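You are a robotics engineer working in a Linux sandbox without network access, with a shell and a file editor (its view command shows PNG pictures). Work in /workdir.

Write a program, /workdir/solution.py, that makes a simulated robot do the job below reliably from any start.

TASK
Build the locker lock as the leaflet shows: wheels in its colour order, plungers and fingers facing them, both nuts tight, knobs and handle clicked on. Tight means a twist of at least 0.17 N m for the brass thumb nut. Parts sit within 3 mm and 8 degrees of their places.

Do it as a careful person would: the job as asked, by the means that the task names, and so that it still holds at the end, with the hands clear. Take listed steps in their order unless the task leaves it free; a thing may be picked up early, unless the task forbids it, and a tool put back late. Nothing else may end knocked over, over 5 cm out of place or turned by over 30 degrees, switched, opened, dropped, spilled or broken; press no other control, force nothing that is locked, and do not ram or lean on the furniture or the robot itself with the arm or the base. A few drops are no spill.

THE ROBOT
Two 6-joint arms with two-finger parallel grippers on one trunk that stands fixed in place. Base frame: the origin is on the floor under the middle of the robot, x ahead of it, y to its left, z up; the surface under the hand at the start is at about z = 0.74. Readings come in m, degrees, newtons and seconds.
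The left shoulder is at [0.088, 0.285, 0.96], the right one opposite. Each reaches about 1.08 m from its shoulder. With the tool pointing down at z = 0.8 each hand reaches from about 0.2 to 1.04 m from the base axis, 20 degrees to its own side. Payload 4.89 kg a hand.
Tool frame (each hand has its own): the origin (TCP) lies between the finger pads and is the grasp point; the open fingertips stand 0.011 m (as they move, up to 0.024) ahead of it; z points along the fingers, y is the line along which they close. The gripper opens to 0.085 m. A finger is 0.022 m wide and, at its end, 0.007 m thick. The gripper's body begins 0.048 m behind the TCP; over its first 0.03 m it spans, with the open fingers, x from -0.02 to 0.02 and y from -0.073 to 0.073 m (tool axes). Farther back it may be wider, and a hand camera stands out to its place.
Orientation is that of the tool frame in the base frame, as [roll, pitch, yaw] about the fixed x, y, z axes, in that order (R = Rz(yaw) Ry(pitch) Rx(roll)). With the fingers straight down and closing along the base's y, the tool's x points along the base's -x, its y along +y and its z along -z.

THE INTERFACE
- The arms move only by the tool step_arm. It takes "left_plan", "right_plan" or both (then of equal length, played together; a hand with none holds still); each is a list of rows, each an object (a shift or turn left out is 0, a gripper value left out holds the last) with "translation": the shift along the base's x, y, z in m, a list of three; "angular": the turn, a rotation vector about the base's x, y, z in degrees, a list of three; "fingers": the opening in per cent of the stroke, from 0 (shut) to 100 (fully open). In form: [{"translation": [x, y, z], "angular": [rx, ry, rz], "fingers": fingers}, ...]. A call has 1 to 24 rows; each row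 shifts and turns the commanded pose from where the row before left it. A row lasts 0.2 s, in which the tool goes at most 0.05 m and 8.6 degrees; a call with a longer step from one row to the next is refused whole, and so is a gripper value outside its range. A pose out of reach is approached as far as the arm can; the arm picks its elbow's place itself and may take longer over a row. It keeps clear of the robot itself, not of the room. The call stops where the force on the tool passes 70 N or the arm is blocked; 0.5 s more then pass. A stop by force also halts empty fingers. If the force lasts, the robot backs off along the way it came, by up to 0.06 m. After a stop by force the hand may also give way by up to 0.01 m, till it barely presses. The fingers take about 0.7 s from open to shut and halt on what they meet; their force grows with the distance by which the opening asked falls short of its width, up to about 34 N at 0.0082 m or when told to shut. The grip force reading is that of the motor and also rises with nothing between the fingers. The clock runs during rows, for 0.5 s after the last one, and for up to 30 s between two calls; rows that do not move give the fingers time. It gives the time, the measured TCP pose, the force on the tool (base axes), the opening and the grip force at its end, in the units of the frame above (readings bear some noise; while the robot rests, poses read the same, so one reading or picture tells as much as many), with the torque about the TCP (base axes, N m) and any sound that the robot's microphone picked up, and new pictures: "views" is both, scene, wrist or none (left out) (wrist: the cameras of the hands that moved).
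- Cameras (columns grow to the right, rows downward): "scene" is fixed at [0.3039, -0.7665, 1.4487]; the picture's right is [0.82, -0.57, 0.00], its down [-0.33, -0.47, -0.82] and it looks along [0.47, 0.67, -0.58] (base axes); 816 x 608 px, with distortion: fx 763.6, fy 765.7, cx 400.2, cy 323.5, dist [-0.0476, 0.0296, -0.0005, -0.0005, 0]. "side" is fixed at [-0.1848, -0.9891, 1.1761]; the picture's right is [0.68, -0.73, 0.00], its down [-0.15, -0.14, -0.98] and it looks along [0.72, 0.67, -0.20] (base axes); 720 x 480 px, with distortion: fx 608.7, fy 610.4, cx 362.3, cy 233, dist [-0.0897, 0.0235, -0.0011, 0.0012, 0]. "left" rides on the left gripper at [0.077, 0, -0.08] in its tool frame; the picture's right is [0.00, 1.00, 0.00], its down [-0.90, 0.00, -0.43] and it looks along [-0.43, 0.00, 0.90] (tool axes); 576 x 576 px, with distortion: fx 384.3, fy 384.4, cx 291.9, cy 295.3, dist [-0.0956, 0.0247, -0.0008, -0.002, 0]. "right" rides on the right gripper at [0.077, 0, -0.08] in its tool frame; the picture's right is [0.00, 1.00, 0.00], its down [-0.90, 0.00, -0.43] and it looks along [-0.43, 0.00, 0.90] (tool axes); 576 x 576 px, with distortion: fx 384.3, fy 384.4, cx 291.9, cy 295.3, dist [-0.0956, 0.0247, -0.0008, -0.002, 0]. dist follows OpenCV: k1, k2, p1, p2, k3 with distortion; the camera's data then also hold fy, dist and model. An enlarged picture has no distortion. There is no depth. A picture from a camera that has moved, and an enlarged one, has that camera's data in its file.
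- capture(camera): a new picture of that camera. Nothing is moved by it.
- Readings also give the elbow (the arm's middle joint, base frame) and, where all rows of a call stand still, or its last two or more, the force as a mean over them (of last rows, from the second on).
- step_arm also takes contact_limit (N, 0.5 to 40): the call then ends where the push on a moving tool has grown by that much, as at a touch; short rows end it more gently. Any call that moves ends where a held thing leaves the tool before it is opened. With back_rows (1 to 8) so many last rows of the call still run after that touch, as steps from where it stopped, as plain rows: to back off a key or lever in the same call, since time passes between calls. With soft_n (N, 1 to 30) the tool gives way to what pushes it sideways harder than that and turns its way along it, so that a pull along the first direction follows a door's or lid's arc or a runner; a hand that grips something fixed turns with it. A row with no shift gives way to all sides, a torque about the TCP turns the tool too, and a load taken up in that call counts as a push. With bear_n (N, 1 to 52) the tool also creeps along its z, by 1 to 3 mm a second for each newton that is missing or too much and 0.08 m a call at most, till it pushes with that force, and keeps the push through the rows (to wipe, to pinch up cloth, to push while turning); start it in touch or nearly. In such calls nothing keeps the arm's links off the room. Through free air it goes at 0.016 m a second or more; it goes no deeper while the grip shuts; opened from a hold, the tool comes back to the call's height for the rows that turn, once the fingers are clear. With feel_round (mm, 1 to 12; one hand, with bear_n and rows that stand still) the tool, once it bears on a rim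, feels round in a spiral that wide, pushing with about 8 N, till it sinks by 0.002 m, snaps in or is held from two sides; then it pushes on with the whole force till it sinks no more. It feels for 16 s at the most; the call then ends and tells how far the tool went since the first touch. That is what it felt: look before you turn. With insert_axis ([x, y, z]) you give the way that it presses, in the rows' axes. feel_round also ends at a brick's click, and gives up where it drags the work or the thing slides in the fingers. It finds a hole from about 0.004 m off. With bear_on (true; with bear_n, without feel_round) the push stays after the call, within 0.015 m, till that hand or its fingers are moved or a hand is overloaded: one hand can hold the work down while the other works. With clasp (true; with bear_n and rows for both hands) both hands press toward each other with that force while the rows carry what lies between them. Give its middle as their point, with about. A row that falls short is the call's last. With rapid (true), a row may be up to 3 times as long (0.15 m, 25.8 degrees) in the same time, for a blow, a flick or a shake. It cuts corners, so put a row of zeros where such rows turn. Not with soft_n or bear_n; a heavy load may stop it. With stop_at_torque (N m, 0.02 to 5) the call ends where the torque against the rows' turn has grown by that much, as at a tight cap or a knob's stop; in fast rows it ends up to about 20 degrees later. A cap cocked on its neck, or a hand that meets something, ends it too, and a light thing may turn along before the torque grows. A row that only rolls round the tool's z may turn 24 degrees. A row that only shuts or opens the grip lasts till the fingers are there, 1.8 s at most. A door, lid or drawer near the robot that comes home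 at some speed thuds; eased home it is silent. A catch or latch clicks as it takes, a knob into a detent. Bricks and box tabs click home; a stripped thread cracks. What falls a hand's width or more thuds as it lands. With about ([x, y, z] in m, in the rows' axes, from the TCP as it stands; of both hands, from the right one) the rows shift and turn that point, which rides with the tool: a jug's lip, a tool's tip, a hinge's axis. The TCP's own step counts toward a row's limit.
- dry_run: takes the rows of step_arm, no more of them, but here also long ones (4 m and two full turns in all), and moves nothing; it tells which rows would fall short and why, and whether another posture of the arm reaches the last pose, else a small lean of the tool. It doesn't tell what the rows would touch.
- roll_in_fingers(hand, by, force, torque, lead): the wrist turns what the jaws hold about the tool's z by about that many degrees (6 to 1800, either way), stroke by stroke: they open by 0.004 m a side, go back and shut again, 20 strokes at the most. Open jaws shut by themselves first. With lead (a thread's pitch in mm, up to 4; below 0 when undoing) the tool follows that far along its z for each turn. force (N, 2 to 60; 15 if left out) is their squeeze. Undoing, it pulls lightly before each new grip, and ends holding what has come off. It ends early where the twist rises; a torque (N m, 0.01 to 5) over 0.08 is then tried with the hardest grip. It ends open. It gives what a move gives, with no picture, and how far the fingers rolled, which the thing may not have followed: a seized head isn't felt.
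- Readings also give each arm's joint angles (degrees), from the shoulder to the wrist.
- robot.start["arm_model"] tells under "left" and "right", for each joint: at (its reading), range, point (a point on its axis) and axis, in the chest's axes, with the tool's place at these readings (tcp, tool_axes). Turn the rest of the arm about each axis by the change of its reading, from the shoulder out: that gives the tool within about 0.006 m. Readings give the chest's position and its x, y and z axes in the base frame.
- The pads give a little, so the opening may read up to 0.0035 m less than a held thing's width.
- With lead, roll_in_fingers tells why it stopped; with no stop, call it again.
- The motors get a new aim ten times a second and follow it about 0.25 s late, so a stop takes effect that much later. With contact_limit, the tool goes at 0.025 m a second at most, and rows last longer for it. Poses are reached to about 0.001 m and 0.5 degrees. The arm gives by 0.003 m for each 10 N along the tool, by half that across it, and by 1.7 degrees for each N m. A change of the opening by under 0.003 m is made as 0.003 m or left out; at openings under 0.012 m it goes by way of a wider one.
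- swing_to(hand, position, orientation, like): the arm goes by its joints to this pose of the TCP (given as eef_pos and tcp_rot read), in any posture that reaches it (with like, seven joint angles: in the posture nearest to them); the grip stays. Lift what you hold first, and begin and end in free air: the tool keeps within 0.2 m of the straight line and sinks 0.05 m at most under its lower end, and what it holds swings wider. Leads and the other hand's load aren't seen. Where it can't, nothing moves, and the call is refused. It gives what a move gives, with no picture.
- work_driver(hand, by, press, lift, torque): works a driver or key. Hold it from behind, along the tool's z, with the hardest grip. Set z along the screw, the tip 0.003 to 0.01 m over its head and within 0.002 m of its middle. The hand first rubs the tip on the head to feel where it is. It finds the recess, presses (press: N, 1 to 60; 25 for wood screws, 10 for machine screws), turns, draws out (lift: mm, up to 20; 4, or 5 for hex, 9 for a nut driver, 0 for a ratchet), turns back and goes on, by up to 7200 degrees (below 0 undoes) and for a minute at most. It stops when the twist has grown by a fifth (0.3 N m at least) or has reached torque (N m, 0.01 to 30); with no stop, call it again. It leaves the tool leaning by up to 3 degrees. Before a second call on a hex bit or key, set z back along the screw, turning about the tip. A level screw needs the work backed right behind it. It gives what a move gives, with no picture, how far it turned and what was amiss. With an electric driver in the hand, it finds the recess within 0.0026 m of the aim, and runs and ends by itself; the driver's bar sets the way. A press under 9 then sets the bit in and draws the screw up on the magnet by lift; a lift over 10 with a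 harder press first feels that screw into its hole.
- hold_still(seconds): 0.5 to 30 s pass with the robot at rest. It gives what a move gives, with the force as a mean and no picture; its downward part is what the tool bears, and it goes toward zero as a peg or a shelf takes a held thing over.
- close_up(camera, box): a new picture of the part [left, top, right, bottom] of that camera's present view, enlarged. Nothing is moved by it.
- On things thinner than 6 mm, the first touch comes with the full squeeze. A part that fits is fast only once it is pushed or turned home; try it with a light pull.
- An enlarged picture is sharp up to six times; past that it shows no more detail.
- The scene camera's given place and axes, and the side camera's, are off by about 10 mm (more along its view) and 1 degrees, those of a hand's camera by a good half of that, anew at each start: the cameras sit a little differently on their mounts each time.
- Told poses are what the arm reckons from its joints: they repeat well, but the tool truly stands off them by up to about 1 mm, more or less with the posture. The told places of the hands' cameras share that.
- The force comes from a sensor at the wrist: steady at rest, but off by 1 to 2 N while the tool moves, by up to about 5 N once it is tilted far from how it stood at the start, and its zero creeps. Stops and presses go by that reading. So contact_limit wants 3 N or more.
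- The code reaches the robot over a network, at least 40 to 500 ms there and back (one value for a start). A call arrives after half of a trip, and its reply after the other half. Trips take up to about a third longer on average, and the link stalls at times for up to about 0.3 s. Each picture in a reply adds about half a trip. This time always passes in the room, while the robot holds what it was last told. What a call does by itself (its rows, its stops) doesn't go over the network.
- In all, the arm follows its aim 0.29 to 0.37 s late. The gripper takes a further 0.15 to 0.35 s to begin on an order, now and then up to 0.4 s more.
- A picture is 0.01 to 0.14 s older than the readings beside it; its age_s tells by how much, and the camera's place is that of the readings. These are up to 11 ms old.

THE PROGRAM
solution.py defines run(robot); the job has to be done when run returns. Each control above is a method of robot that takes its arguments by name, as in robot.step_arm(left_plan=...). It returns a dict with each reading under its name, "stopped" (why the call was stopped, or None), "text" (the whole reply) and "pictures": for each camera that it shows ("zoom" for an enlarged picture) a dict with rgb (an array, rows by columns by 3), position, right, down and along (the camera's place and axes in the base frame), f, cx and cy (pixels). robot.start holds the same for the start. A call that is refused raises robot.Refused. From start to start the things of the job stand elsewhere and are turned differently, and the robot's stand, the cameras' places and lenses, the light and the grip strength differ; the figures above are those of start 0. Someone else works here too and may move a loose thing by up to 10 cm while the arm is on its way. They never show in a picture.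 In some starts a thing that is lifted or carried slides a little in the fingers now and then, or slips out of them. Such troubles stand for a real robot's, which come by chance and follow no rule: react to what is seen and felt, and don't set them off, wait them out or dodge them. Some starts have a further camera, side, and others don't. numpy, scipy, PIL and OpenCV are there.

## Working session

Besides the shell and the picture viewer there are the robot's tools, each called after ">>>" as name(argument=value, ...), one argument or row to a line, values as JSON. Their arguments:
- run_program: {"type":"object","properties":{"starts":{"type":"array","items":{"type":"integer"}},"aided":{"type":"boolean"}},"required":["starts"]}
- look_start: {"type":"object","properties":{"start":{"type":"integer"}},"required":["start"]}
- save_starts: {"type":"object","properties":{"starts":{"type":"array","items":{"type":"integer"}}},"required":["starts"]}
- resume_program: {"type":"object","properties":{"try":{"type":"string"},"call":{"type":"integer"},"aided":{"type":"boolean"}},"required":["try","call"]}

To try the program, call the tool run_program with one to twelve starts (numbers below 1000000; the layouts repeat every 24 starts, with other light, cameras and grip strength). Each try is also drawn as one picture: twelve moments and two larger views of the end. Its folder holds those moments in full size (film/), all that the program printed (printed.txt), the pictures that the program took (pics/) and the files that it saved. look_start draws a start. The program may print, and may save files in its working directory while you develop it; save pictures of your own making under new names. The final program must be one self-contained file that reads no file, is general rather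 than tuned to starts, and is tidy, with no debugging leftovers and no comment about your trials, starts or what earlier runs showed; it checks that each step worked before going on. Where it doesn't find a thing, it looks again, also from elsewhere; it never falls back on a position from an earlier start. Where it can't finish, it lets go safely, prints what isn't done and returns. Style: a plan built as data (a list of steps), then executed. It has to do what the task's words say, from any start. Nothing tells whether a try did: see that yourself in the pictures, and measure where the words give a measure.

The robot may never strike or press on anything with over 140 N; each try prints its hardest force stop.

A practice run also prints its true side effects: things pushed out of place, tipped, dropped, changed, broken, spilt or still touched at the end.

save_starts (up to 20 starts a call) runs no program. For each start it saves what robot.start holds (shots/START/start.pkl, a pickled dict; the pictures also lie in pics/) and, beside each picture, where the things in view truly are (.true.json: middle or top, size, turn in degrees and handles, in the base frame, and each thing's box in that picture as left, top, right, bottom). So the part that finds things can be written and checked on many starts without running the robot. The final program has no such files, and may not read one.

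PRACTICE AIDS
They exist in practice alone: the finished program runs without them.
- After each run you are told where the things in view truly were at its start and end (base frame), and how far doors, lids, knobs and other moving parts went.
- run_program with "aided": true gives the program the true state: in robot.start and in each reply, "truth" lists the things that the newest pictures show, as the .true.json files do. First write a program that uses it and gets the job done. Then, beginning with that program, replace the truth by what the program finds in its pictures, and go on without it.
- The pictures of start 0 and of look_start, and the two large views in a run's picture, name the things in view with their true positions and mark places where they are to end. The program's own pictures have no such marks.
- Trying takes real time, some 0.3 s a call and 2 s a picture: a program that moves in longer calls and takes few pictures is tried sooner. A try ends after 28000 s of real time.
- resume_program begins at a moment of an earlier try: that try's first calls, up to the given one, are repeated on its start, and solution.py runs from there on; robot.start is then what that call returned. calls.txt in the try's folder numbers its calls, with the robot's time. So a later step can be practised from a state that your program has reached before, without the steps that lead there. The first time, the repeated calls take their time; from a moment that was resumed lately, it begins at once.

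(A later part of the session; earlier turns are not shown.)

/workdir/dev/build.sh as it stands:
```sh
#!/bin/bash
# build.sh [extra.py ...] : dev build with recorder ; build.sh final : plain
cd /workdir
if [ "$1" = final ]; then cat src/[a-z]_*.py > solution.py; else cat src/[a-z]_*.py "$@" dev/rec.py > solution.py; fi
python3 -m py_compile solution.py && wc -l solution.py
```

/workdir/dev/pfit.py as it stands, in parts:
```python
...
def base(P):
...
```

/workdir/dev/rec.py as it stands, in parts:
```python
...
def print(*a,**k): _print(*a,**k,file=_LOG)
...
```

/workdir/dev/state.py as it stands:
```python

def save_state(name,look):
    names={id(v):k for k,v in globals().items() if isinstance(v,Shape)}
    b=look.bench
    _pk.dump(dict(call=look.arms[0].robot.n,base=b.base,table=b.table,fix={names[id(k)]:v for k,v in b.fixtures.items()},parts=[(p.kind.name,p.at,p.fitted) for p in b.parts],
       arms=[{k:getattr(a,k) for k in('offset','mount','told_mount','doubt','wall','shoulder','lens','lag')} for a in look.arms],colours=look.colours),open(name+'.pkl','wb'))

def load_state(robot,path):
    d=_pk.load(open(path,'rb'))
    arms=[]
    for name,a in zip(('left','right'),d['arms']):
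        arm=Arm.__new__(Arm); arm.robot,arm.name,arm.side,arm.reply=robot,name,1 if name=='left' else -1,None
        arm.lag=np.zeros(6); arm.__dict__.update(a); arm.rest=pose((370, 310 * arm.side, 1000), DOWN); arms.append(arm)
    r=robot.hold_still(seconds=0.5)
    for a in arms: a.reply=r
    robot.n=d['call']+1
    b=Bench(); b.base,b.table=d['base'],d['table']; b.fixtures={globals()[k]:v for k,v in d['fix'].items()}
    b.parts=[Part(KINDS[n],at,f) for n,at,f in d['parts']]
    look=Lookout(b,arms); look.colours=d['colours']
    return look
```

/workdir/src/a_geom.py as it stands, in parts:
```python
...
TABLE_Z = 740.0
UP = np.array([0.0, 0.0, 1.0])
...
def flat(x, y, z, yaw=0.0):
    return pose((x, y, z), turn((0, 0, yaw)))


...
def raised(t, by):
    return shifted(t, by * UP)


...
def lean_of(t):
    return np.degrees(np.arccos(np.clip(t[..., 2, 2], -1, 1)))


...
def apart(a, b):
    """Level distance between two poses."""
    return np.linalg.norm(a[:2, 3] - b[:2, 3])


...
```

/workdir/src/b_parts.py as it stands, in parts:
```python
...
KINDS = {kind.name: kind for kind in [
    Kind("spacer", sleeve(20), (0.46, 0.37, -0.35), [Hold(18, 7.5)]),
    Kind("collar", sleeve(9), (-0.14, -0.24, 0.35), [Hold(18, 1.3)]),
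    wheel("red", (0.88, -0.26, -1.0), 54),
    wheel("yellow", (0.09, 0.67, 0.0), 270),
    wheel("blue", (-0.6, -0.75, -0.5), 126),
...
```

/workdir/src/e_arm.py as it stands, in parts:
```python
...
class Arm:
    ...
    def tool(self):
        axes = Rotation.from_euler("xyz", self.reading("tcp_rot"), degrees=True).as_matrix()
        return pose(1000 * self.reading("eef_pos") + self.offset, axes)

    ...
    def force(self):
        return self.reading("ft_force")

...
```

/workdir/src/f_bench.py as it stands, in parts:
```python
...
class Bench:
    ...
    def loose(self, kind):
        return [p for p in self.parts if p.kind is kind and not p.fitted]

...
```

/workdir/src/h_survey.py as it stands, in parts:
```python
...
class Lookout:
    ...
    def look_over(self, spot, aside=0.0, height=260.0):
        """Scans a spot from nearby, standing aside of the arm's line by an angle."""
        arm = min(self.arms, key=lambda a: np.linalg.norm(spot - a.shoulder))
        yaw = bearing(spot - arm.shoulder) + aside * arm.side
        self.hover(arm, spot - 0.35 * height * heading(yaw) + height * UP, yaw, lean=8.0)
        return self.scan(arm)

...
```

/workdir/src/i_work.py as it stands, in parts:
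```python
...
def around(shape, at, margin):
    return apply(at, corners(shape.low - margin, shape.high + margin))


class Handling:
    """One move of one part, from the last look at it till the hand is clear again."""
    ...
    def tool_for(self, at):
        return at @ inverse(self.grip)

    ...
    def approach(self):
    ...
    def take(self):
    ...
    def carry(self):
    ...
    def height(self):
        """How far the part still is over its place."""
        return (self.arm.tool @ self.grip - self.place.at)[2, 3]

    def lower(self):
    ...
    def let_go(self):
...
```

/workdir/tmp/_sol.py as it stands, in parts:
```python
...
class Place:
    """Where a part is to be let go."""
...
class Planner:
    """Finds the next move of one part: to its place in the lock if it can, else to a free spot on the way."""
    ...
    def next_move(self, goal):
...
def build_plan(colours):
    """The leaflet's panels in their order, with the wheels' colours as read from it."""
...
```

```bash
cd /workdir; cat > dev/lg.sh <<'EOF'
#!/bin/bash
# lg.sh run [full] : condensed log
f=/workdir/runs/${1/\//_start}/log.txt
if [ -n "$2" ]; then grep -v "close_up\|   view" $f | sed -E 's/(\.[0-9]{2})[0-9]+/\1/g; s/ +/ /g; s/^(#[0-9]+) [0-9.+]+ /\1 /; s/step_arm //; s/_plan//; s/the force on the tool changed by as much as was asked.*as the tool got/touch/' | tr -d "',"
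else grep -v "^#\|   view" $f | sed -E 's/(\.[0-9]{2})[0-9]+/\1/g; s/ +/ /g'; fi
EOF
chmod +x dev/lg.sh; dev/lg.sh 012/0 f
```

```text
#1 hold_still {seconds: 0.5} t=508.2 
STEP 12 fence left 10.75 True 14.99 16
#308 {right: 18} t=513.2 [370.1 -310.3 999.3] [-179.9 0.1 -179.9] F[0.3 0.0 0.0] M[0.01 0.05 -0.01] w20.0/0.0 
#309 {left: 22} t=518.5 [1007.8 390.2 832.8] [-165.2 0.0 -70.4] F[0.4 -1.6 0.0] M[0.21 0.0 0.03] w25.9/0.0 
 confirm fence 0.91 [-0.88 0.42 0. 0. 0. -0.02] False
#311 {left: 16 contact_limit: 5} t=523.0 [1023.2 395.8 769.8] [-165.2 0.0 -70.4] F[0.6 -1.5 -0.3] M[0.22 0.02 0.06] w25.9/0.0 
 reached [ 0.47 -0.93 -0.2 -0.07 0.19 -0.15]
#312 {left: 1} t=524.3 [1023.1 395.8 770.5] [-165.3 0.1 -69.9] F[0.0 -1.5 1.7] M[0.28 0.07 0.03] w17.0/33.8 
 taken 17.0 support 0.87 moved [-0.56 -0.37 0. ] 0.21 free [ 0.42 0.18 0.33 0.85 -2.33 -0.03]
#314 {left: 2} t=525.7 [1022.9 396.8 783.8] [-165.3 0.2 -69.9] F[0.4 -1.5 -3.2] M[0.32 0.04 0.01] w16.3/33.8 
#315 {left: 24} t=531.7 [853.3 94.2 847.3] [-165.3 0.1 122.4] F[0.2 1.0 -3.5] M[-0.22 0.02 0.03] w15.9/33.8 
#316 {left: 7} t=533.8 [822.3 35.2 817.6] [-165.0 0.1 90.3] F[0.5 0.6 -3.2] M[-0.2 0.1 0.04] w15.9/33.5 
 held 15.9 support 0.61 free [-2.48 -0.5 -1.35 -1.67 11.4 0.27]
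 base [-0.23 0.26 0. 0. 0. 0.06] 0.87 free [-0.51 0.25 0.54 0.03 0.66 0.09]
#319 {left: 4} t=536.0 [821.5 35.9 810.2] [-165.5 -0.3 90.3] F[1.2 0.6 -1.2] M[0.03 0.15 0.0] w15.9/33.4 
 aimed [-0.26 -0.28 18.17 0.27 -0.29 0.12]
#320 {left: 9 contact_limit: 7} t=538.1 [822.8 36.9 800.2] [-165.8 0.2 90.2] F[2.0 3.2 -1.9] M[-0.19 0.01 0.03] w15.9/34.5 stopped in row 7 (left hand): touch
 lowered [ 1.26 0.47 7.89 -0.23 -0.59 0.03] [ 0.8 2.6 -0.7]
#321 {left: 5 contact_limit: 7} t=539.5 [823.0 36.8 800.1] [-165.4 0.0 90.1] F[1.3 4.1 -2.6] M[-0.23 -0.01 -0.01] w15.9/33.7 stopped in row 4 (left hand): touch
 lowered [ 1.29 0.48 7.93 -0.03 -0.19 -0.07] [ 0.1 3.5 -1.4]
#322 {left: 2 bear_n: 8 feel_round: 3 insert_axis: [0 0 -1]} t=556.8 [822.2 36.4 796.8] [-165.5 -0.8 91.9] F[-2.6 0.8 5.9] M[-0.25 0.1 -0.88] w17.0/33.9 left hand out of reach approached as far as the arm can: row 2 (row 2: the arm is stretched; short by 0.0 m and 0.0 degrees) | the left tool went since the first touch: [-0.00 -0.00 -0.00]
 felt [-0.4 0.33 5.04 0.77 -0.28 1.72] [-3.8 0.2 7.1]
#323 {left: 4 contact_limit: 7} t=558.2 [822.1 36.4 796.6] [-165.6 -0.3 90.8] F[-0.2 1.2 -1.7] M[-0.21 0.07 -0.4] w16.6/33.8 stopped in row 4 (left hand): touch
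 lowered [ 0.14 0.18 4.56 0.27 -0.39 0.62] [-1.4 0.6 -0.5]
#324 {left: 2 bear_n: 8 feel_round: 3 insert_axis: [0 0 -1]} t=562.3 [821.7 36.4 796.3] [-166.5 -0.2 90.3] F[1.0 0.5 -3.1] M[-0.08 0.05 -0.09] w16.3/33.8 the left tool went since the first touch: [-0.00 0.0 -0.00] | stopped in row 2 (left hand): it sank and bears again or is held from two sides; the commanded pose is now the measured one
 felt [ 0.48 0.17 4.14 0.17 -1.29 0.12] [-0.2 -0.1 -1.9]
#325 {left: 4 contact_limit: 7} t=563.7 [821.8 36.2 796.2] [-166.2 -0.2 90.2] F[-0.1 1.1 -3.1] M[-0.08 0.07 -0.04] w16.3/33.5 stopped in row 4 (left hand): touch
 lowered [ 0.47 -0.02 4.06 0.17 -0.99 0.02] [-1.3 0.5 -1.9]
#326 {left: 2 bear_n: 8 feel_round: 3 insert_axis: [0 0 -1]} t=573.5 [820.7 36.3 793.6] [-168.4 -0.3 89.6] F[-1.1 0.5 -1.8] M[0.01 0.04 0.12] w16.3/34.2 the left tool went since the first touch: [-0.00 0.00 -0.00] | stopped in row 2 (left hand): it sank and bears again or is held from two sides; the commanded pose is now the measured one
 felt [ 0.86 0.18 1.35 0.26 -3.19 -0.58] [-2.3 -0.1 -0.6]
#327 {left: 3 contact_limit: 7} t=574.7 [821.1 36.3 793.8] [-167.5 -0.2 89.9] F[0.0 1.4 -3.6] M[-0.09 0.08 0.05] w16.3/33.6 stopped in row 3 (left hand): touch
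 lowered [ 0.62 0.11 1.56 0.17 -2.29 -0.28] [-1.2 0.8 -2.4]
#328 {left: 2 bear_n: 8 feel_round: 3 insert_axis: [0 0 -1]} t=592.0 [820.9 36.4 792.5] [-168.3 -0.3 89.6] F[-10.9 8.2 6.3] M[-0.12 0.08 0.22] w16.3/33.7 the left tool went since the first touch: [-0.00 0.0 -0.00]
 felt [ 1.01 0.28 0.26 0.26 -3.09 -0.58] [-12.1 7.6 7.5]
#329 {left: 2 contact_limit: 7} t=593.1 [821.2 36.3 792.4] [-167.3 -0.5 89.8] F[-0.1 1.4 0.5] M[-0.02 0.1 0.08] w16.3/33.6 stopped in row 2 (left hand): touch
 lowered [ 0.67 0.27 0.33 0.46 -2.09 -0.38] [-1.3 0.8 1.7]
#330 {left: 1} t=594.0 [821.2 36.3 792.4] [-167.3 -0.5 89.8] F[-0.1 0.4 0.2] M[-0.05 0.08 0.07] w16.3/33.3 
#331 {left: 1} t=595.4 [821.2 36.3 792.4] [-167.3 -0.4 89.8] F[0.7 0.3 -0.3] M[-0.04 0.13 0.01] w21.8/0.0 
#332 {left: 6} t=597.1 [832.9 36.5 850.0] [-167.4 -0.4 89.8] F[1.1 0.5 -0.7] M[-0.08 0.2 0.02] w21.8/0.0 left hand out of reach approached as far as the arm can: row 5 (row 5: joint 3 at its end (1 is at the shoulder); short by 0.00 m and 0.0 degrees)
 left [ 0.22 -0.17 0. 0. 0. 0.15] 0.89
STEP 13 cover right 1.59 True 11.99 56
#334 {left: 18} t=602.0 [369.6 310.7 999.6] [-180.0 -0.1 179.9] F[0.4 -0.8 -0.4] M[0.13 0.05 -0.02] w21.8/0.2 
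#335 {right: 19} t=606.6 [955.5 -226.5 835.2] [-180.0 -12.1 76.4] F[-0.7 0.6 0.1] M[-0.06 -0.11 0.0] w65.9/0.1 
 confirm cover 1.0 [-1.86 0.65 0. 0. 0. -0.1 ] False
#337 {right: 17 contact_limit: 5} t=611.3 [956.8 -212.2 772.0] [-180.0 -12.1 76.5] F[-0.2 0.8 0.3] M[-0.1 -0.06 -0.01] w65.9/0.2 
 reached [ 0.03 -0.08 -0.13 0.1 -0.02 0.12]
#338 {right: 1} t=613.5 [956.8 -212.2 772.3] [-180.0 -12.1 76.4] F[0.3 1.0 0.2] M[-0.06 -0.06 0.01] w55.9/33.4 
 taken 55.9 support 1.0 moved [-0.14 -0.47 0. ] -0.03 free [-0. 0.05 0.39 -0.14 -0.32 -0. ]
#340 {right: 2} t=614.9 [956.7 -212.2 786.3] [-180.0 -12.0 76.4] F[-0.5 0.8 -3.3] M[-0.1 -0.07 -0.03] w55.9/34.0 
#341 {right: 14} t=618.5 [850.6 22.8 828.8] [-180.0 -12.1 90.2] F[-0.3 0.6 -2.5] M[-0.09 -0.03 0.01] w55.9/33.7 
 held 55.9 support 0.98 free [ 0.02 -0.05 0.32 -0.06 -0.01 -0. ]
 base [-0.29 0.27 0. 0. 0. -0.07] 0.97 free [-0.23 -0.15 0.21 -0.02 -1.45 -0.1 ]
#344 {right: 4} t=620.7 [850.8 22.7 820.6] [-180.0 -12.1 90.2] F[-0.5 0.6 -2.3] M[-0.12 -0.08 0.0] w55.9/33.7 
 aimed [-0.05 -0.21 20.72 -0.03 0.03 0.14]
#345 {right: 7 contact_limit: 7} t=622.9 [850.8 22.6 805.1] [-180.0 -12.1 90.2] F[0.1 0.7 -2.4] M[-0.13 0.02 0.02] w55.9/33.7 
 lowered [-0.05 -0.31 5.22 -0.03 0.03 0.14] [ 0.6 0.1 -0.1]
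#346 {right: 1} t=623.8 [850.8 22.6 805.2] [-180.0 -12.1 90.2] F[0.1 0.7 -2.5] M[-0.13 0.01 0.02] w55.9/33.8 
#347 {right: 1} t=625.1 [850.9 22.6 805.3] [-180.0 -12.1 90.2] F[-0.3 0.6 0.5] M[-0.1 -0.06 -0.01] w62.5/0.0 
#348 {right: 6} t=627.1 [850.8 9.1 868.2] [-180.0 -12.1 90.2] F[-0.5 0.5 -0.3] M[-0.06 -0.09 -0.02] w62.5/0.0 
 left [ 0.25 0.22 0. 0. 0. -0.09] 1.0
STEP 14 nut right 4.00 False 0.0 23.8
#350 {right: 17} t=632.2 [784.5 -276.7 830.3] [179.9 0.1 180.0] F[-0.1 0.3 -0.1] M[-0.02 0.01 0.01] w33.7/0.0 
 confirm nut 0.94 [-0.8 1.35 0. 0. 0. 0. ] False
#352 {right: 16 contact_limit: 5} t=636.4 [784.5 -275.4 764.8] [179.9 0.1 180.0] F[0.0 0.3 -0.1] M[-0.04 0.0 0.0] w33.7/0.1 
 reached [ 0.17 -0.49 -0.7 0.1 -0.1 0. ]
#353 {right: 1} t=637.9 [784.5 -275.4 764.9] [179.9 0.1 180.0] F[-0.1 -0.1 0.2] M[-0.01 0.0 0.0] w24.1/33.6 
 taken 24.1 support 0.90 moved [0.05 0.04 0. ] 0.0 free [-0.08 0.03 0.08 0.2 0.03 0. ]
#355 {right: 2} t=639.2 [784.3 -275.1 780.0] [179.9 0.1 180.0] F[-0.1 0.2 -1.0] M[-0.02 0.0 -0.01] w24.1/33.4 
#356 {right: 17} t=641.7 [764.9 -87.8 798.3] [-179.8 0.2 -166.6] F[-0.1 0.4 0.3] M[-0.01 0.0 -0.01] w0.0/27.4 stopped in row 8 (right hand): the held thing left the tool; the commanded pose is now the measured one
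```

```bash
cd /workdir && cat > dev/x4.py <<'EOF'

def run(robot):
    look=load_state(robot,'/workdir/runs/011_start0/s12.pkl'); b=look.bench
    plan=build_plan(look.colours)
    for n in (13,14,16,17,15,18):
        step=plan[n]
        goal=Place(b.base@flat(*step.seat),step.depth,step.lean,step.fall,True)
        done=False
        while not done:
          try:
            part=min(b.loose(KINDS[step.kind]),key=lambda p:apart(p.at,goal.at))
            move=Planner(b,look.arms,part).next_move(goal)
            print('STEP',n,step.kind,move.arm.name,move.cost,move.place.on_base,180-lean_of(move.grasp),move.width)
            h=Handling(look,move); arm=move.arm
            h.approach(); h.take(); h.carry()
            if step.finish!='seat' and move.place.on_base:
                arm.move(*(h.tool_for(raised(move.place.at, move.place.depth + gap)) for gap in (7, 2)), pace=5, idle=2)
                arm.move(h.tool_for(move.place.at),pace=1.5,contact_limit=4); print('  touch',h.height())
                if step.finish=='screw':
                  for k in range(4):
                    arm.reply=robot.roll_in_fingers(hand=arm.name,by=1800,force=15,torque=0.25,lead=1.0); print('  rolled',h.height(),list(arm.reply)[-6:])
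                    if h.height()<1 or arm.reply['stopped']: break
                  arm.lag*=0
                else:
                  for k in range(10):
                    arm.move(raised(arm.aim,-1.2),idle=2); print('  push',h.height(),arm.force,list(arm.reply)[-6:])
                    if arm.force[2]>30: break
                  arm.move(raised(arm.aim,arm.force[2]*0.3),idle=2); arm.lag*=0
                arm.look(around(part.kind.shape,move.place.at,15))
            else: h.lower()
            h.let_go()
            done=part.fitted=move.place.on_base
          except Setback as e:
            print('SETBACK',e)
            if part in b.parts: b.parts.remove(part)
            look.look_over(arm.tool[:3,3]*(1,1,0)+TABLE_Z*UP)
EOF
dev/build.sh dev/state.py dev/x4.py
```

```text
1360 solution.py
```

>>> resume_program(
  try="011_start0",
  call=306,
  aided=true,
)

```text
start 0: the program ran to its end; ended at 1077 s after 155 calls; force stops 0; side effects: none; picture: runs/013_start0/film.png
truly, at the start (base frame, m): white collar middle [0.735, 0.241, 0.744], turned -50.0 degrees; red code wheel middle [0.962, 0.026, 0.755], turned -15.0 degrees; green click spring middle [0.578, 0.215, 0.749], turned -82.0 degrees; white collar middle [0.882, 0.288, 0.744], turned 13.0 degrees; yellow code wheel middle [0.932, 0.471, 0.755], turned 73.0 degrees; green click spring middle [0.678, 0.145, 0.749], turned -75.0 degrees; white collar middle [0.786, 0.337, 0.744], turned 170.0 degrees; blue code wheel middle [0.977, 0.115, 0.755], turned 93.0 degrees; green click spring middle [1.0, 0.205, 0.749], turned -115.0 degrees; brass fence bar middle [1.036, 0.368, 0.747], turned 110.0 degrees; steel latch cam middle [0.846, -0.479, 0.76], turned 4.0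 degrees; orange spacer middle [0.669, 0.051, 0.75], turned -67.0 degrees; orange spacer middle [0.618, -0.216, 0.75], turned 5.0 degrees; teal lock cover middle [0.958, -0.205, 0.757], turned -104.0 degrees; black number knob middle [0.717, -0.023, 0.75], turned 3.0 degrees; black number knob middle [0.612, -0.09, 0.75], turned -93.0 degrees
truly, at the end (base frame, m): red code wheel middle [0.85, 0.128, 0.786], turned -91.0 degrees; green click spring middle [0.578, 0.215, 0.749], turned -82.0 degrees; yellow code wheel middle [0.85, 0.066, 0.786], turned -86.0 degrees; green click spring middle [0.678, 0.145, 0.749], turned -75.0 degrees; white collar middle [0.85, 0.004, 0.766], turned 152.0 degrees; blue code wheel middle [0.731, 0.026, 0.755], turned -80.0 degrees; green click spring middle [1.0, 0.205, 0.749], turned -115.0 degrees; brass fence bar middle [1.036, 0.368, 0.747], turned 110.0 degrees; steel latch cam middle [0.875, -0.062, 0.782], turned -91.0 degrees; orange spacer middle [0.85, 0.178, 0.772], turned -68.0 degrees; orange spacer middle [0.85, -0.119, 0.772], turned 40.0 degrees; teal lock cover middle [0.85, 0.03, 0.785], turned -90.0 degrees; black number knob middle [0.85, 0.128, 0.8], turned -94.0 degrees; black number knob middle [0.612, -0.09, 0.75], turned -93.0 degrees; black number knob middle [0.85, 0.066, 0.8], turned -88.0 degrees; brass thumb nut middle [0.85, 0.178, 0.794], turned -152.0 degrees
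```

```bash
cd /workdir; dev/lg.sh 013/0 f | grep -v "^#[0-9]* {\(left\|right\): [0-9]*} .*/[0-9.]* $" | cut -c1-420
```

```text
#1 hold_still {seconds: 0.5} t=508.2 
STEP 13 cover right 1.59 True 11.99 56
 confirm cover 1.0 [-1.99 0.67 0. 0. 0. -0.09] False
#311 {right: 17 contact_limit: 5} t=518.8 [957.2 -211.8 772.3] [180.0 -11.9 76.7] F[0.0 0.8 0.1] M[-0.11 -0.01 0.02] w67.0/0.0 
 reached [ 0.56 0.3 0.17 -0.1 0.02 0.31]
 taken 55.9 support 1.0 moved [-0.08 -0.22 0. ] 0.10 free [-0.03 -0.03 0.45 -0.12 -0.44 -0.01]
 held 55.9 support 0.98 free [ 0.01 -0.07 0.43 -0.03 -0.03 -0.01]
 base [-0.17 -0.85 0. 0. 0. -0.03] 0.96 free [-0.03 0.56 0.2 0.02 -1.76 -0.04]
 aimed [ 1.16 0.51 21.06 0.03 -0.14 0.21]
#319 {right: 7 contact_limit: 7} t=530.4 [851.0 22.5 807.0] [179.9 -12.1 90.3] F[-4.2 1.7 -0.6] M[-0.02 0.01 -0.11] w55.9/33.2 
 lowered [ 0.05 0.34 6.77 0.13 -0.04 0.03] [-3.7 1.3 1.9]
 left [ 0.42 0.83 0. 0. 0. -0.01] 0.98
STEP 14 nut right 4.00 False 0.0 23.8
 confirm nut 0.95 [-1.04 1.12 0. 0. 0. 0. ] False
#326 {right: 16 contact_limit: 5} t=544.3 [784.7 -275.5 764.7] [-179.9 -0.1 -179.9] F[-0.4 0.3 0.1] M[-0.03 -0.05 0.01] w33.7/0.1 
 reached [ 0.61 -0.36 -0.8 -0.1 0.1 0.1 ]
 taken 24.1 support 0.90 moved [-0.02 0.05 0. ] 0.0 free [ 0.12 0.03 -0.15 0.07 -0.02 0. ]
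 held 24.1 support 0.82 free [ 0.2 0.17 -0.29 0.21 0. 0. ]
 aimed [-0.36 -0.44 2.03 0.06 0.04 -0.19]
#333 {right: 3 contact_limit: 7} t=554.3 [741.2 149.1 764.6] [-180.0 -0.1 -150.1] F[0.3 0.4 2.2] M[-0.06 0.03 0.02] w24.1/33.6 
 lowered [-0.36 -0.24 0.03 0.06 0.04 -0.19] [0.1 0.1 2.2]
 left [-0.3 -0.86 0. 0. 0. 0. ] 0.87
STEP 14 nut left 4.47e-06 True 0.0 23.8
 confirm nut 0.92 [ 0.07 -1.13 0. 0. 0. -0. ] False
#341 {left: 16 contact_limit: 5} t=571.4 [740.2 148.3 765.4] [-180.0 0.3 164.9] F[0.4 -0.3 -0.2] M[0.05 0.05 0.0] w34.0/0.1 
 reached [-0.53 -0.42 -0.32 -0.08 -0.29 -0.14]
 taken 23.7 support 0.94 moved [-0.02 0.08 0. ] 0.0 free [ 0.34 -0.11 -0.56 0. 0.43 0. ]
 held 23.7 support 0.95 free [ 0.58 -0.23 -0.8 -0.22 0.18 0. ]
 base [0.96 0.29 0. 0. 0. 0.02] 0.83 free [ 1.09 0.6 -1.37 0.64 -0.07 0.06]
#349 {left: 11 contact_limit: 4} t=581.3 [850.5 178.3 819.3] [-180.0 0.2 164.9] F[0.4 -0.8 0.1] M[0.1 0.09 0.0] w23.7/33.4 stopped in row 8 (left hand): touch
 touch 6.30
#350 roll_in_fingers {hand: left by: 1800 force: 15 torque: 0.25 lead: 1.0} t=646.4 [850.3 178.6 817.8] [179.6 -0.1 24.9] F[0.6 -0.2 -0.1] M[0.03 0.09 -0.01] w35.9/0.1 fingers rolled: 1040.0 | strokes: 7
 rolled 4.80 [chest position chest axes fingers rolled strokes truth pictures]
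#351 roll_in_fingers {hand: left by: 1800 force: 15 torque: 0.25 lead: 1.0} t=708.7 [849.5 178.1 816.2] [-180.0 0.6 24.7] F[0.9 -0.3 -0.2] M[0.04 0.11 -0.01] w34.8/0.1 fingers rolled: 900.0 | strokes: 6
 rolled 3.20 [chest position chest axes fingers rolled strokes truth pictures]
#352 roll_in_fingers {hand: left by: 1800 force: 15 torque: 0.25 lead: 1.0} t=743.7 [849.8 178.6 815.7] [-179.8 -0.4 -162.6] F[0.8 -0.5 0.1] M[0.1 0.1 0.01] w34.8/0.1 fingers rolled: 227.0 | strokes: 4 | stopped: the twist at the wrist rose to the torque asked for
 rolled 2.70 [chest position chest axes fingers rolled strokes truth pictures]
 left [-0.8 0.4 0. 0. 0. 0. ] 0.97
STEP 16 handle right 0.03 True 0.0 10.6
 confirm handle 0.81 [-0.77 0.81 0. 0. 0. -1.54] False
#361 {right: 16 contact_limit: 5} t=761.5 [911.8 -470.2 780.4] [179.8 -0.1 -124.8] F[-0.5 -0.2 0.8] M[0.04 -0.06 0.01] w20.7/0.1 
 reached [ 0.33 0.12 -0.46 0.03 0.22 0.29]
 taken 11.79 support 0.72 moved [ 0.03 -0.12 0. ] 0.72 free [-0.07 -0.03 0.24 0.2 -0.51 0.55]
 held 11.79 support 0.77 free [-0.13 0.04 0.17 -0.29 -0.41 0.21]
 base [-0.3 0.13 0. 0. 0. -0.05] 0.94 free [ 0.37 -0.36 -1.21 -0.17 -0.03 -0.13]
#369 {right: 11 contact_limit: 4} t=774.1 [851.6 -62.3 831.5] [-179.8 -0.2 179.0] F[-0.4 -0.1 1.2] M[0.04 -0.07 0.01] w11.8/33.6 stopped in row 11 (right hand): touch
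 touch 2.77
 push 2.77 [-0.4 0.1 3.3] [right_elbow "right joints allow a turn about the tools z of" chest position chest axes truth pictures]
 push 2.67 [-0.9 -0.3 5.2] [right_elbow "right joints allow a turn about the tools z of" chest position chest axes truth pictures]
 push 2.67 [-1.2 -0.3 6.9] [right_elbow "right joints allow a turn about the tools z of" chest position chest axes truth pictures]
 push 2.57 [-2.2 -0.6 10.5] [right_elbow "right joints allow a turn about the tools z of" chest position chest axes truth pictures]
 push 2.57 [-2.5 -0.7 12.1] [right_elbow "right joints allow a turn about the tools z of" chest position chest axes truth pictures]
 push 2.57 [-2.9 -0.8 14.1] [right_elbow "right joints allow a turn about the tools z of" chest position chest axes truth pictures]
 push 2.47 [-3.2 -1. 15.6] [right_elbow "right joints allow a turn about the tools z of" chest position chest axes truth pictures]
 push 2.47 [-3.6 -1.2 17.3] [right_elbow "right joints allow a turn about the tools z of" chest position chest axes truth pictures]
#378 {right: 3} t=786.1 [851.3 -62.0 830.4] [-179.8 -0.2 179.0] F[-4.7 -2.1 17.7] M[-0.01 0.14 0.0] w11.8/34.1 heard: snap
 push 1.67 [-4.7 -2.1 17.7] ["right joints allow a turn about the tools z of" chest position chest axes heard truth pictures]
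 push 1.67 [-4. -1.6 20.9] [right_elbow "right joints allow a turn about the tools z of" chest position chest axes truth pictures]
 left [0.36 0.28 0. 0. 0. 0.39] 0.78
STEP 17 knob left 0.02 True 0.0 25.6
 confirm knob 0.85 [-0.35 1.11 0. 0. 0. 0. ] True
#389 {left: 17 contact_limit: 5} t=806.9 [716.8 -21.6 766.0] [179.7 -0.1 -146.2] F[0.6 -0.2 0.7] M[0.03 0.06 -0.02] w35.5/0.0 
 reached [-0.68 0.25 -0.61 0.19 0.25 -0.2 ]
 taken 25.2 support 0.72 moved [-0.22 -0.14 0. ] 0.0 free [ 0.6 0.36 -0.58 0.3 -0.62 -0. ]
 held 25.2 support 0.75 free [ 0.33 -0.62 -0.59 -0.6 -0.27 0. ]
 base [-0.22 0.17 0. 0. 0. -0.18] 0.87 free [ 0.01 0.2 -0.67 0.09 -0.6 -0.14]
#397 {left: 11 contact_limit: 4} t=819.3 [850.3 128.3 816.9] [179.7 0.2 119.9] F[0.5 0.0 1.1] M[0.02 0.08 0.0] w25.2/33.6 stopped in row 11 (left hand): touch
 touch 2.25
 push 2.15 [0.5 0.1 3. ] [right_elbow "left joints allow a turn about the tools z of" chest position chest axes truth pictures]
 push 2.05 [0.4 0.1 4.8] [right_elbow "left joints allow a turn about the tools z of" chest position chest axes truth pictures]
 push 1.95 [-0.2 0.4 8. ] [right_elbow "left joints allow a turn about the tools z of" chest position chest axes truth pictures]
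 push 1.85 [-1.6 0.6 10. ] [right_elbow "left joints allow a turn about the tools z of" chest position chest axes truth pictures]
 push 1.75 [-1.9 0.7 11.7] [right_elbow "left joints allow a turn about the tools z of" chest position chest axes truth pictures]
 push 1.75 [-2.4 0.7 13.4] [right_elbow "left joints allow a turn about the tools z of" chest position chest axes truth pictures]
 push 1.55 [-0.2 -0.2 15.5] [right_elbow "left joints allow a turn about the tools z of" chest position chest axes truth pictures]
#405 {left: 3} t=830.1 [851.0 127.8 815.3] [179.6 0.2 120.0] F[-2.8 0.9 15.1] M[0.05 0.16 0.01] w24.8/34.0 heard: snap
 push 0.65 [-2.8 0.9 15.1] ["left joints allow a turn about the tools z of" chest position chest axes heard truth pictures]
 push 0.55 [-3.1 1.1 16.2] [right_elbow "left joints allow a turn about the tools z of" chest position chest axes truth pictures]
 push 0.35 [-1.1 -0.1 18.4] [right_elbow "left joints allow a turn about the tools z of" chest position chest axes truth pictures]
 left [ 0.58 -0.76 0. 0. 0. 0. ] 0.84
STEP 15 nut right 1.81e-07 True 0.0 23.8
 confirm nut 0.93 [-0.58 0.24 0. 0. 0. 0. ] False
#417 {right: 16 contact_limit: 5} t=851.9 [862.9 -298.1 764.3] [-179.8 0.1 180.0] F[-0.3 -0.3 0.5] M[0.08 -0.02 0.0] w34.0/0.1 
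 reached [ 0.71 0.04 -1.2 -0.2 -0.1 -0. ]
 taken 24.1 support 0.91 moved [0.28 0.09 0. ] 0.0 free [-0.02 0.01 0.03 0.05 -0.04 0. ]
 held 24.1 support 0.91 free [ 0.15 0.06 -0.18 0.16 -0.02 0. ]
 base [-0.33 0.21 0. 0. 0. 0.03] 0.76 free [-0.02 -0.63 -0.55 -1.54 -1.02 -0.05]
#425 {right: 11 contact_limit: 4} t=861.9 [851.6 -118.0 818.6] [-179.8 0.2 -164.8] F[0.2 0.6 1.1] M[0.08 0.01 0.01] w24.1/34.2 stopped in row 7 (right hand): touch
 touch 6.20
#426 roll_in_fingers {hand: right by: 1800 force: 15 torque: 0.25 lead: 1.0} t=927.2 [850.2 -118.1 816.4] [-180.0 0.3 45.6] F[0.0 -0.1 0.3] M[0.04 0.01 0.0] w35.9/0.0 fingers rolled: 1050.0 | strokes: 7
 rolled 3.99 [chest position chest axes fingers rolled strokes truth pictures]
#427 roll_in_fingers {hand: right by: 1800 force: 15 torque: 0.25 lead: 1.0} t=991.0 [850.0 -118.1 814.1] [179.9 0.4 45.5] F[0.1 -0.3 -0.3] M[0.05 0.02 -0.01] w35.9/0.0 fingers rolled: 900.0 | strokes: 6
 rolled 1.69 [chest position chest axes fingers rolled strokes truth pictures]
#428 roll_in_fingers {hand: right by: 1800 force: 15 torque: 0.25 lead: 1.0} t=1027.7 [850.1 -118.0 814.1] [-179.7 0.0 -172.3] F[-0.3 0.0 0.2] M[0.0 -0.01 0.0] w35.9/0.1 fingers rolled: 253.0 | strokes: 4 | stopped: the twist at the wrist rose to the torque asked for
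 rolled 1.70 [chest position chest axes fingers rolled strokes truth pictures]
 left [-0.2 0.19 0. 0. 0. 0. ] 0.98
STEP 18 knob left 1.37e-05 True 0.0 25.6
 confirm knob 0.83 [ 0.37 0.46 0. 0. 0. -0. ] True
#437 {left: 16 contact_limit: 5} t=1045.0 [656.8 -29.6 766.1] [179.9 0.2 163.1] F[0.6 -0.3 -0.2] M[0.07 0.08 0.01] w35.9/0.2 
 reached [ 0.31 -0.21 -0.51 0.04 -0.22 0.1 ]
 taken 25.2 support 0.78 moved [-0.3 0.14 0. ] 0.0 free [ 0.47 -0.14 -0.3 -0.21 -0.69 -0. ]
 held 25.2 support 0.79 free [ 0.51 -0.14 -0.36 -0.25 -0.73 -0. ]
 base [0.58 0.47 0. 0. 0. 0.25] 0.89 free [ 0.87 0.73 -0.25 -0.46 -0.08 -0. ]
#445 {left: 11 contact_limit: 4} t=1056.8 [851.8 65.1 817.1] [179.8 0.1 165.4] F[0.5 -0.1 0.8] M[0.03 0.07 -0.01] w25.2/33.8 stopped in row 11 (left hand): touch
 touch 2.15
 push 2.05 [0.4 0. 2.3] [right_elbow "left joints allow a turn about the tools z of" chest position chest axes truth pictures]
 push 2.05 [ 0.2 -0.1 3.9] [right_elbow "left joints allow a turn about the tools z of" chest position chest axes truth pictures]
 push 1.85 [-0.2 0.3 7.4] [right_elbow "left joints allow a turn about the tools z of" chest position chest axes truth pictures]
 push 1.85 [-1.2 0.6 9.4] [right_elbow "left joints allow a turn about the tools z of" chest position chest axes truth pictures]
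 push 1.75 [-1.6 0.6 11. ] [right_elbow "left joints allow a turn about the tools z of" chest position chest axes truth pictures]
 push 1.75 [-2. 1. 12.9] [right_elbow "left joints allow a turn about the tools z of" chest position chest axes truth pictures]
 push 1.65 [-2.3 1.2 14.5] [right_elbow "left joints allow a turn about the tools z of" chest position chest axes truth pictures]
 push 1.65 [-2.7 1.4 16.1] [right_elbow "left joints allow a turn about the tools z of" chest position chest axes truth pictures]
#454 {left: 3} t=1068.8 [852.5 65.3 815.5] [179.7 0.2 165.4] F[-3.1 1.6 16.3] M[0.09 0.19 -0.02] w25.2/33.9 heard: snap
 push 0.55 [-3.1 1.6 16.3] ["left joints allow a turn about the tools z of" chest position chest axes heard truth pictures]
 push 0.35 [-2.9 1.7 18.1] [right_elbow "left joints allow a turn about the tools z of" chest position chest axes truth pictures]
 left [ 0.16 -0.48 0. 0. 0. 0. ] 0.84
```

```bash
cd /workdir
cat dev/p1.py; python3 - <<'EOF'
import json,glob
for s in range(24):
    seen={}
    for f in glob.glob('/workdir/shots/%d/pics/*.true.json'%s):
        for t in json.load(open(f))['things']:
            if 'fence' in t['name'] or 'cover' in t['name']: seen[t['name'][:6]]=(t['centre'][:2],t['yaw'])
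    print(s,seen)
EOF
```

```text
from common import *
import time,types
BASEY={3:130,13:-21,12:90,7:-10,8:10,21:-30,22:-35}
def world(s):
    rob=types.SimpleNamespace(start=pickle.load(open('/workdir/shots/%d/start.pkl'%s,'rb')))
    arms=[Arm(rob,'left'),Arm(rob,'right')]
    b=Bench(); b.base=flat(850,BASEY.get(s,30),740,-90); b.fixtures={BASE:b.base,LEAFLET_STAND:b.base@flat(0,235,0)}
    arms[0].wall=b.base@flat(-612,0,0,90)
    for T in truth(s):
        k=[k for k in KINDS.values() if all(w in T['name'] for w in k.name.split())][0]
        c=np.array(T['centre'])*1000
        b.parts.append(Part(k,flat(c[0],c[1],T['foot_top_z'][0]*1000,T['yaw'])@pose(-k.shape.middle*(1,1,0))))
        if k.name=='cover': b.fixtures[STICKS]=b.parts[-1].at
    return b,arms
def desc(m):
    g=m.grasp; cant=np.degrees(np.arcsin(g[2,1])); 
    return '%s%.0f%s'%(m.arm.name[0],180-lean_of(g),'c%.0f@%.0f'%(abs(cant),g[0,3]) if abs(cant)>1 else '')
if __name__=='__main__':
  for s in map(int,sys.argv[1:]):
    b,arms=world(s); t=time.time(); line=[]
    for st in build_plan(['red','yellow','blue']):
        k=KINDS[st.kind]
        if not b.loose(k): continue
        p=b.loose(k)[0]; goal=Place(b.base@pose(st.seat),st.depth,st.lean,st.fall,True); d=[]
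        for n in range(3):
            m=Planner(b,arms,p).next_move(goal)
            if m is None: d.append('FAIL%s'%p.at[:2,3]); break
            d.append(desc(m)); p.at=m.place.at
            if m.place.on_base: break
        p.at=goal.at;p.fitted=True
        if len(d)>1 or len(d[0])>3 or k.name in ('cover','fence'): line.append(k.name.split()[-1][:3]+':'+'>'.join(d))
    print(s,' '.join(line),'%.0fs'%(time.time()-t),flush=True)
0 {'brass ': ([1.036, 0.368], 110.0), 'teal l': ([0.958, -0.205], -104.0)}
1 {'brass ': ([0.992, 0.318], 174.0), 'teal l': ([0.995, -0.139], -89.0)}
2 {'brass ': ([0.953, 0.206], -87.0), 'teal l': ([0.989, -0.2], -86.0)}
3 {'brass ': ([0.649, 0.579], 5.0), 'teal l': ([0.966, -0.096], -96.0)}
4 {'brass ': ([1.008, 0.25], -90.0), 'teal l': ([0.963, -0.215], -95.0)}
5 {'brass ': ([0.981, 0.105], -73.0), 'teal l': ([0.984, -0.184], -84.0)}
6 {'brass ': ([1.062, 0.38], 87.0), 'teal l': ([0.985, -0.201], -83.0)}
7 {'brass ': ([0.832, 0.185], -170.0), 'teal l': ([1.005, -0.236], -90.0)}
8 {'brass ': ([0.963, 0.443], -115.0), 'teal l': ([1.002, -0.233], -87.0)}
9 {'brass ': ([1.117, 0.313], 176.0), 'teal l': ([0.997, -0.169], -84.0)}
10 {'brass ': ([1.098, 0.389], -74.0), 'teal l': ([0.996, -0.113], -93.0)}
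11 {'brass ': ([0.939, 0.523], -99.0), 'teal l': ([0.98, -0.103], -87.0)}
12 {'brass ': ([0.883, 0.379], -105.0), 'teal l': ([0.988, -0.055], -88.0)}
13 {'brass ': ([1.021, 0.37], -99.0), 'teal l': ([0.976, -0.197], -89.0)}
14 {'brass ': ([0.948, 0.312], 75.0), 'teal l': ([0.986, -0.18], -87.0)}
15 {'brass ': ([1.004, 0.379], -90.0), 'teal l': ([0.981, -0.132], -98.0)}
16 {'brass ': ([1.057, 0.425], 13.0), 'teal l': ([0.994, -0.168], -89.0)}
17 {'brass ': ([0.827, 0.555], 96.0), 'teal l': ([0.997, -0.136], -90.0)}
18 {'brass ': ([1.093, 0.342], -168.0), 'teal l': ([0.968, -0.15], -100.0)}
19 {'brass ': ([0.949, 0.376], 85.0), 'teal l': ([0.992, -0.12], -89.0)}
20 {'brass ': ([1.021, 0.108], -89.0), 'teal l': ([0.974, -0.18], -92.0)}
21 {'brass ': ([0.634, 0.303], -45.0), 'teal l': ([0.973, -0.238], -98.0)}
22 {'brass ': ([1.018, 0.356], 95.0), 'teal l': ([1.0, -0.289], -95.0)}
23 {'brass ': ([0.986, 0.16], 114.0), 'teal l': ([0.995, -0.194], -87.0)}
```

```bash
cd /workdir && python3 -c "
from PIL import Image
im=Image.open('runs/012_start0/film.png'); im.crop((0,600,1280,1000)).save('tmp/m1.png')"
```

```text
(no output)
```

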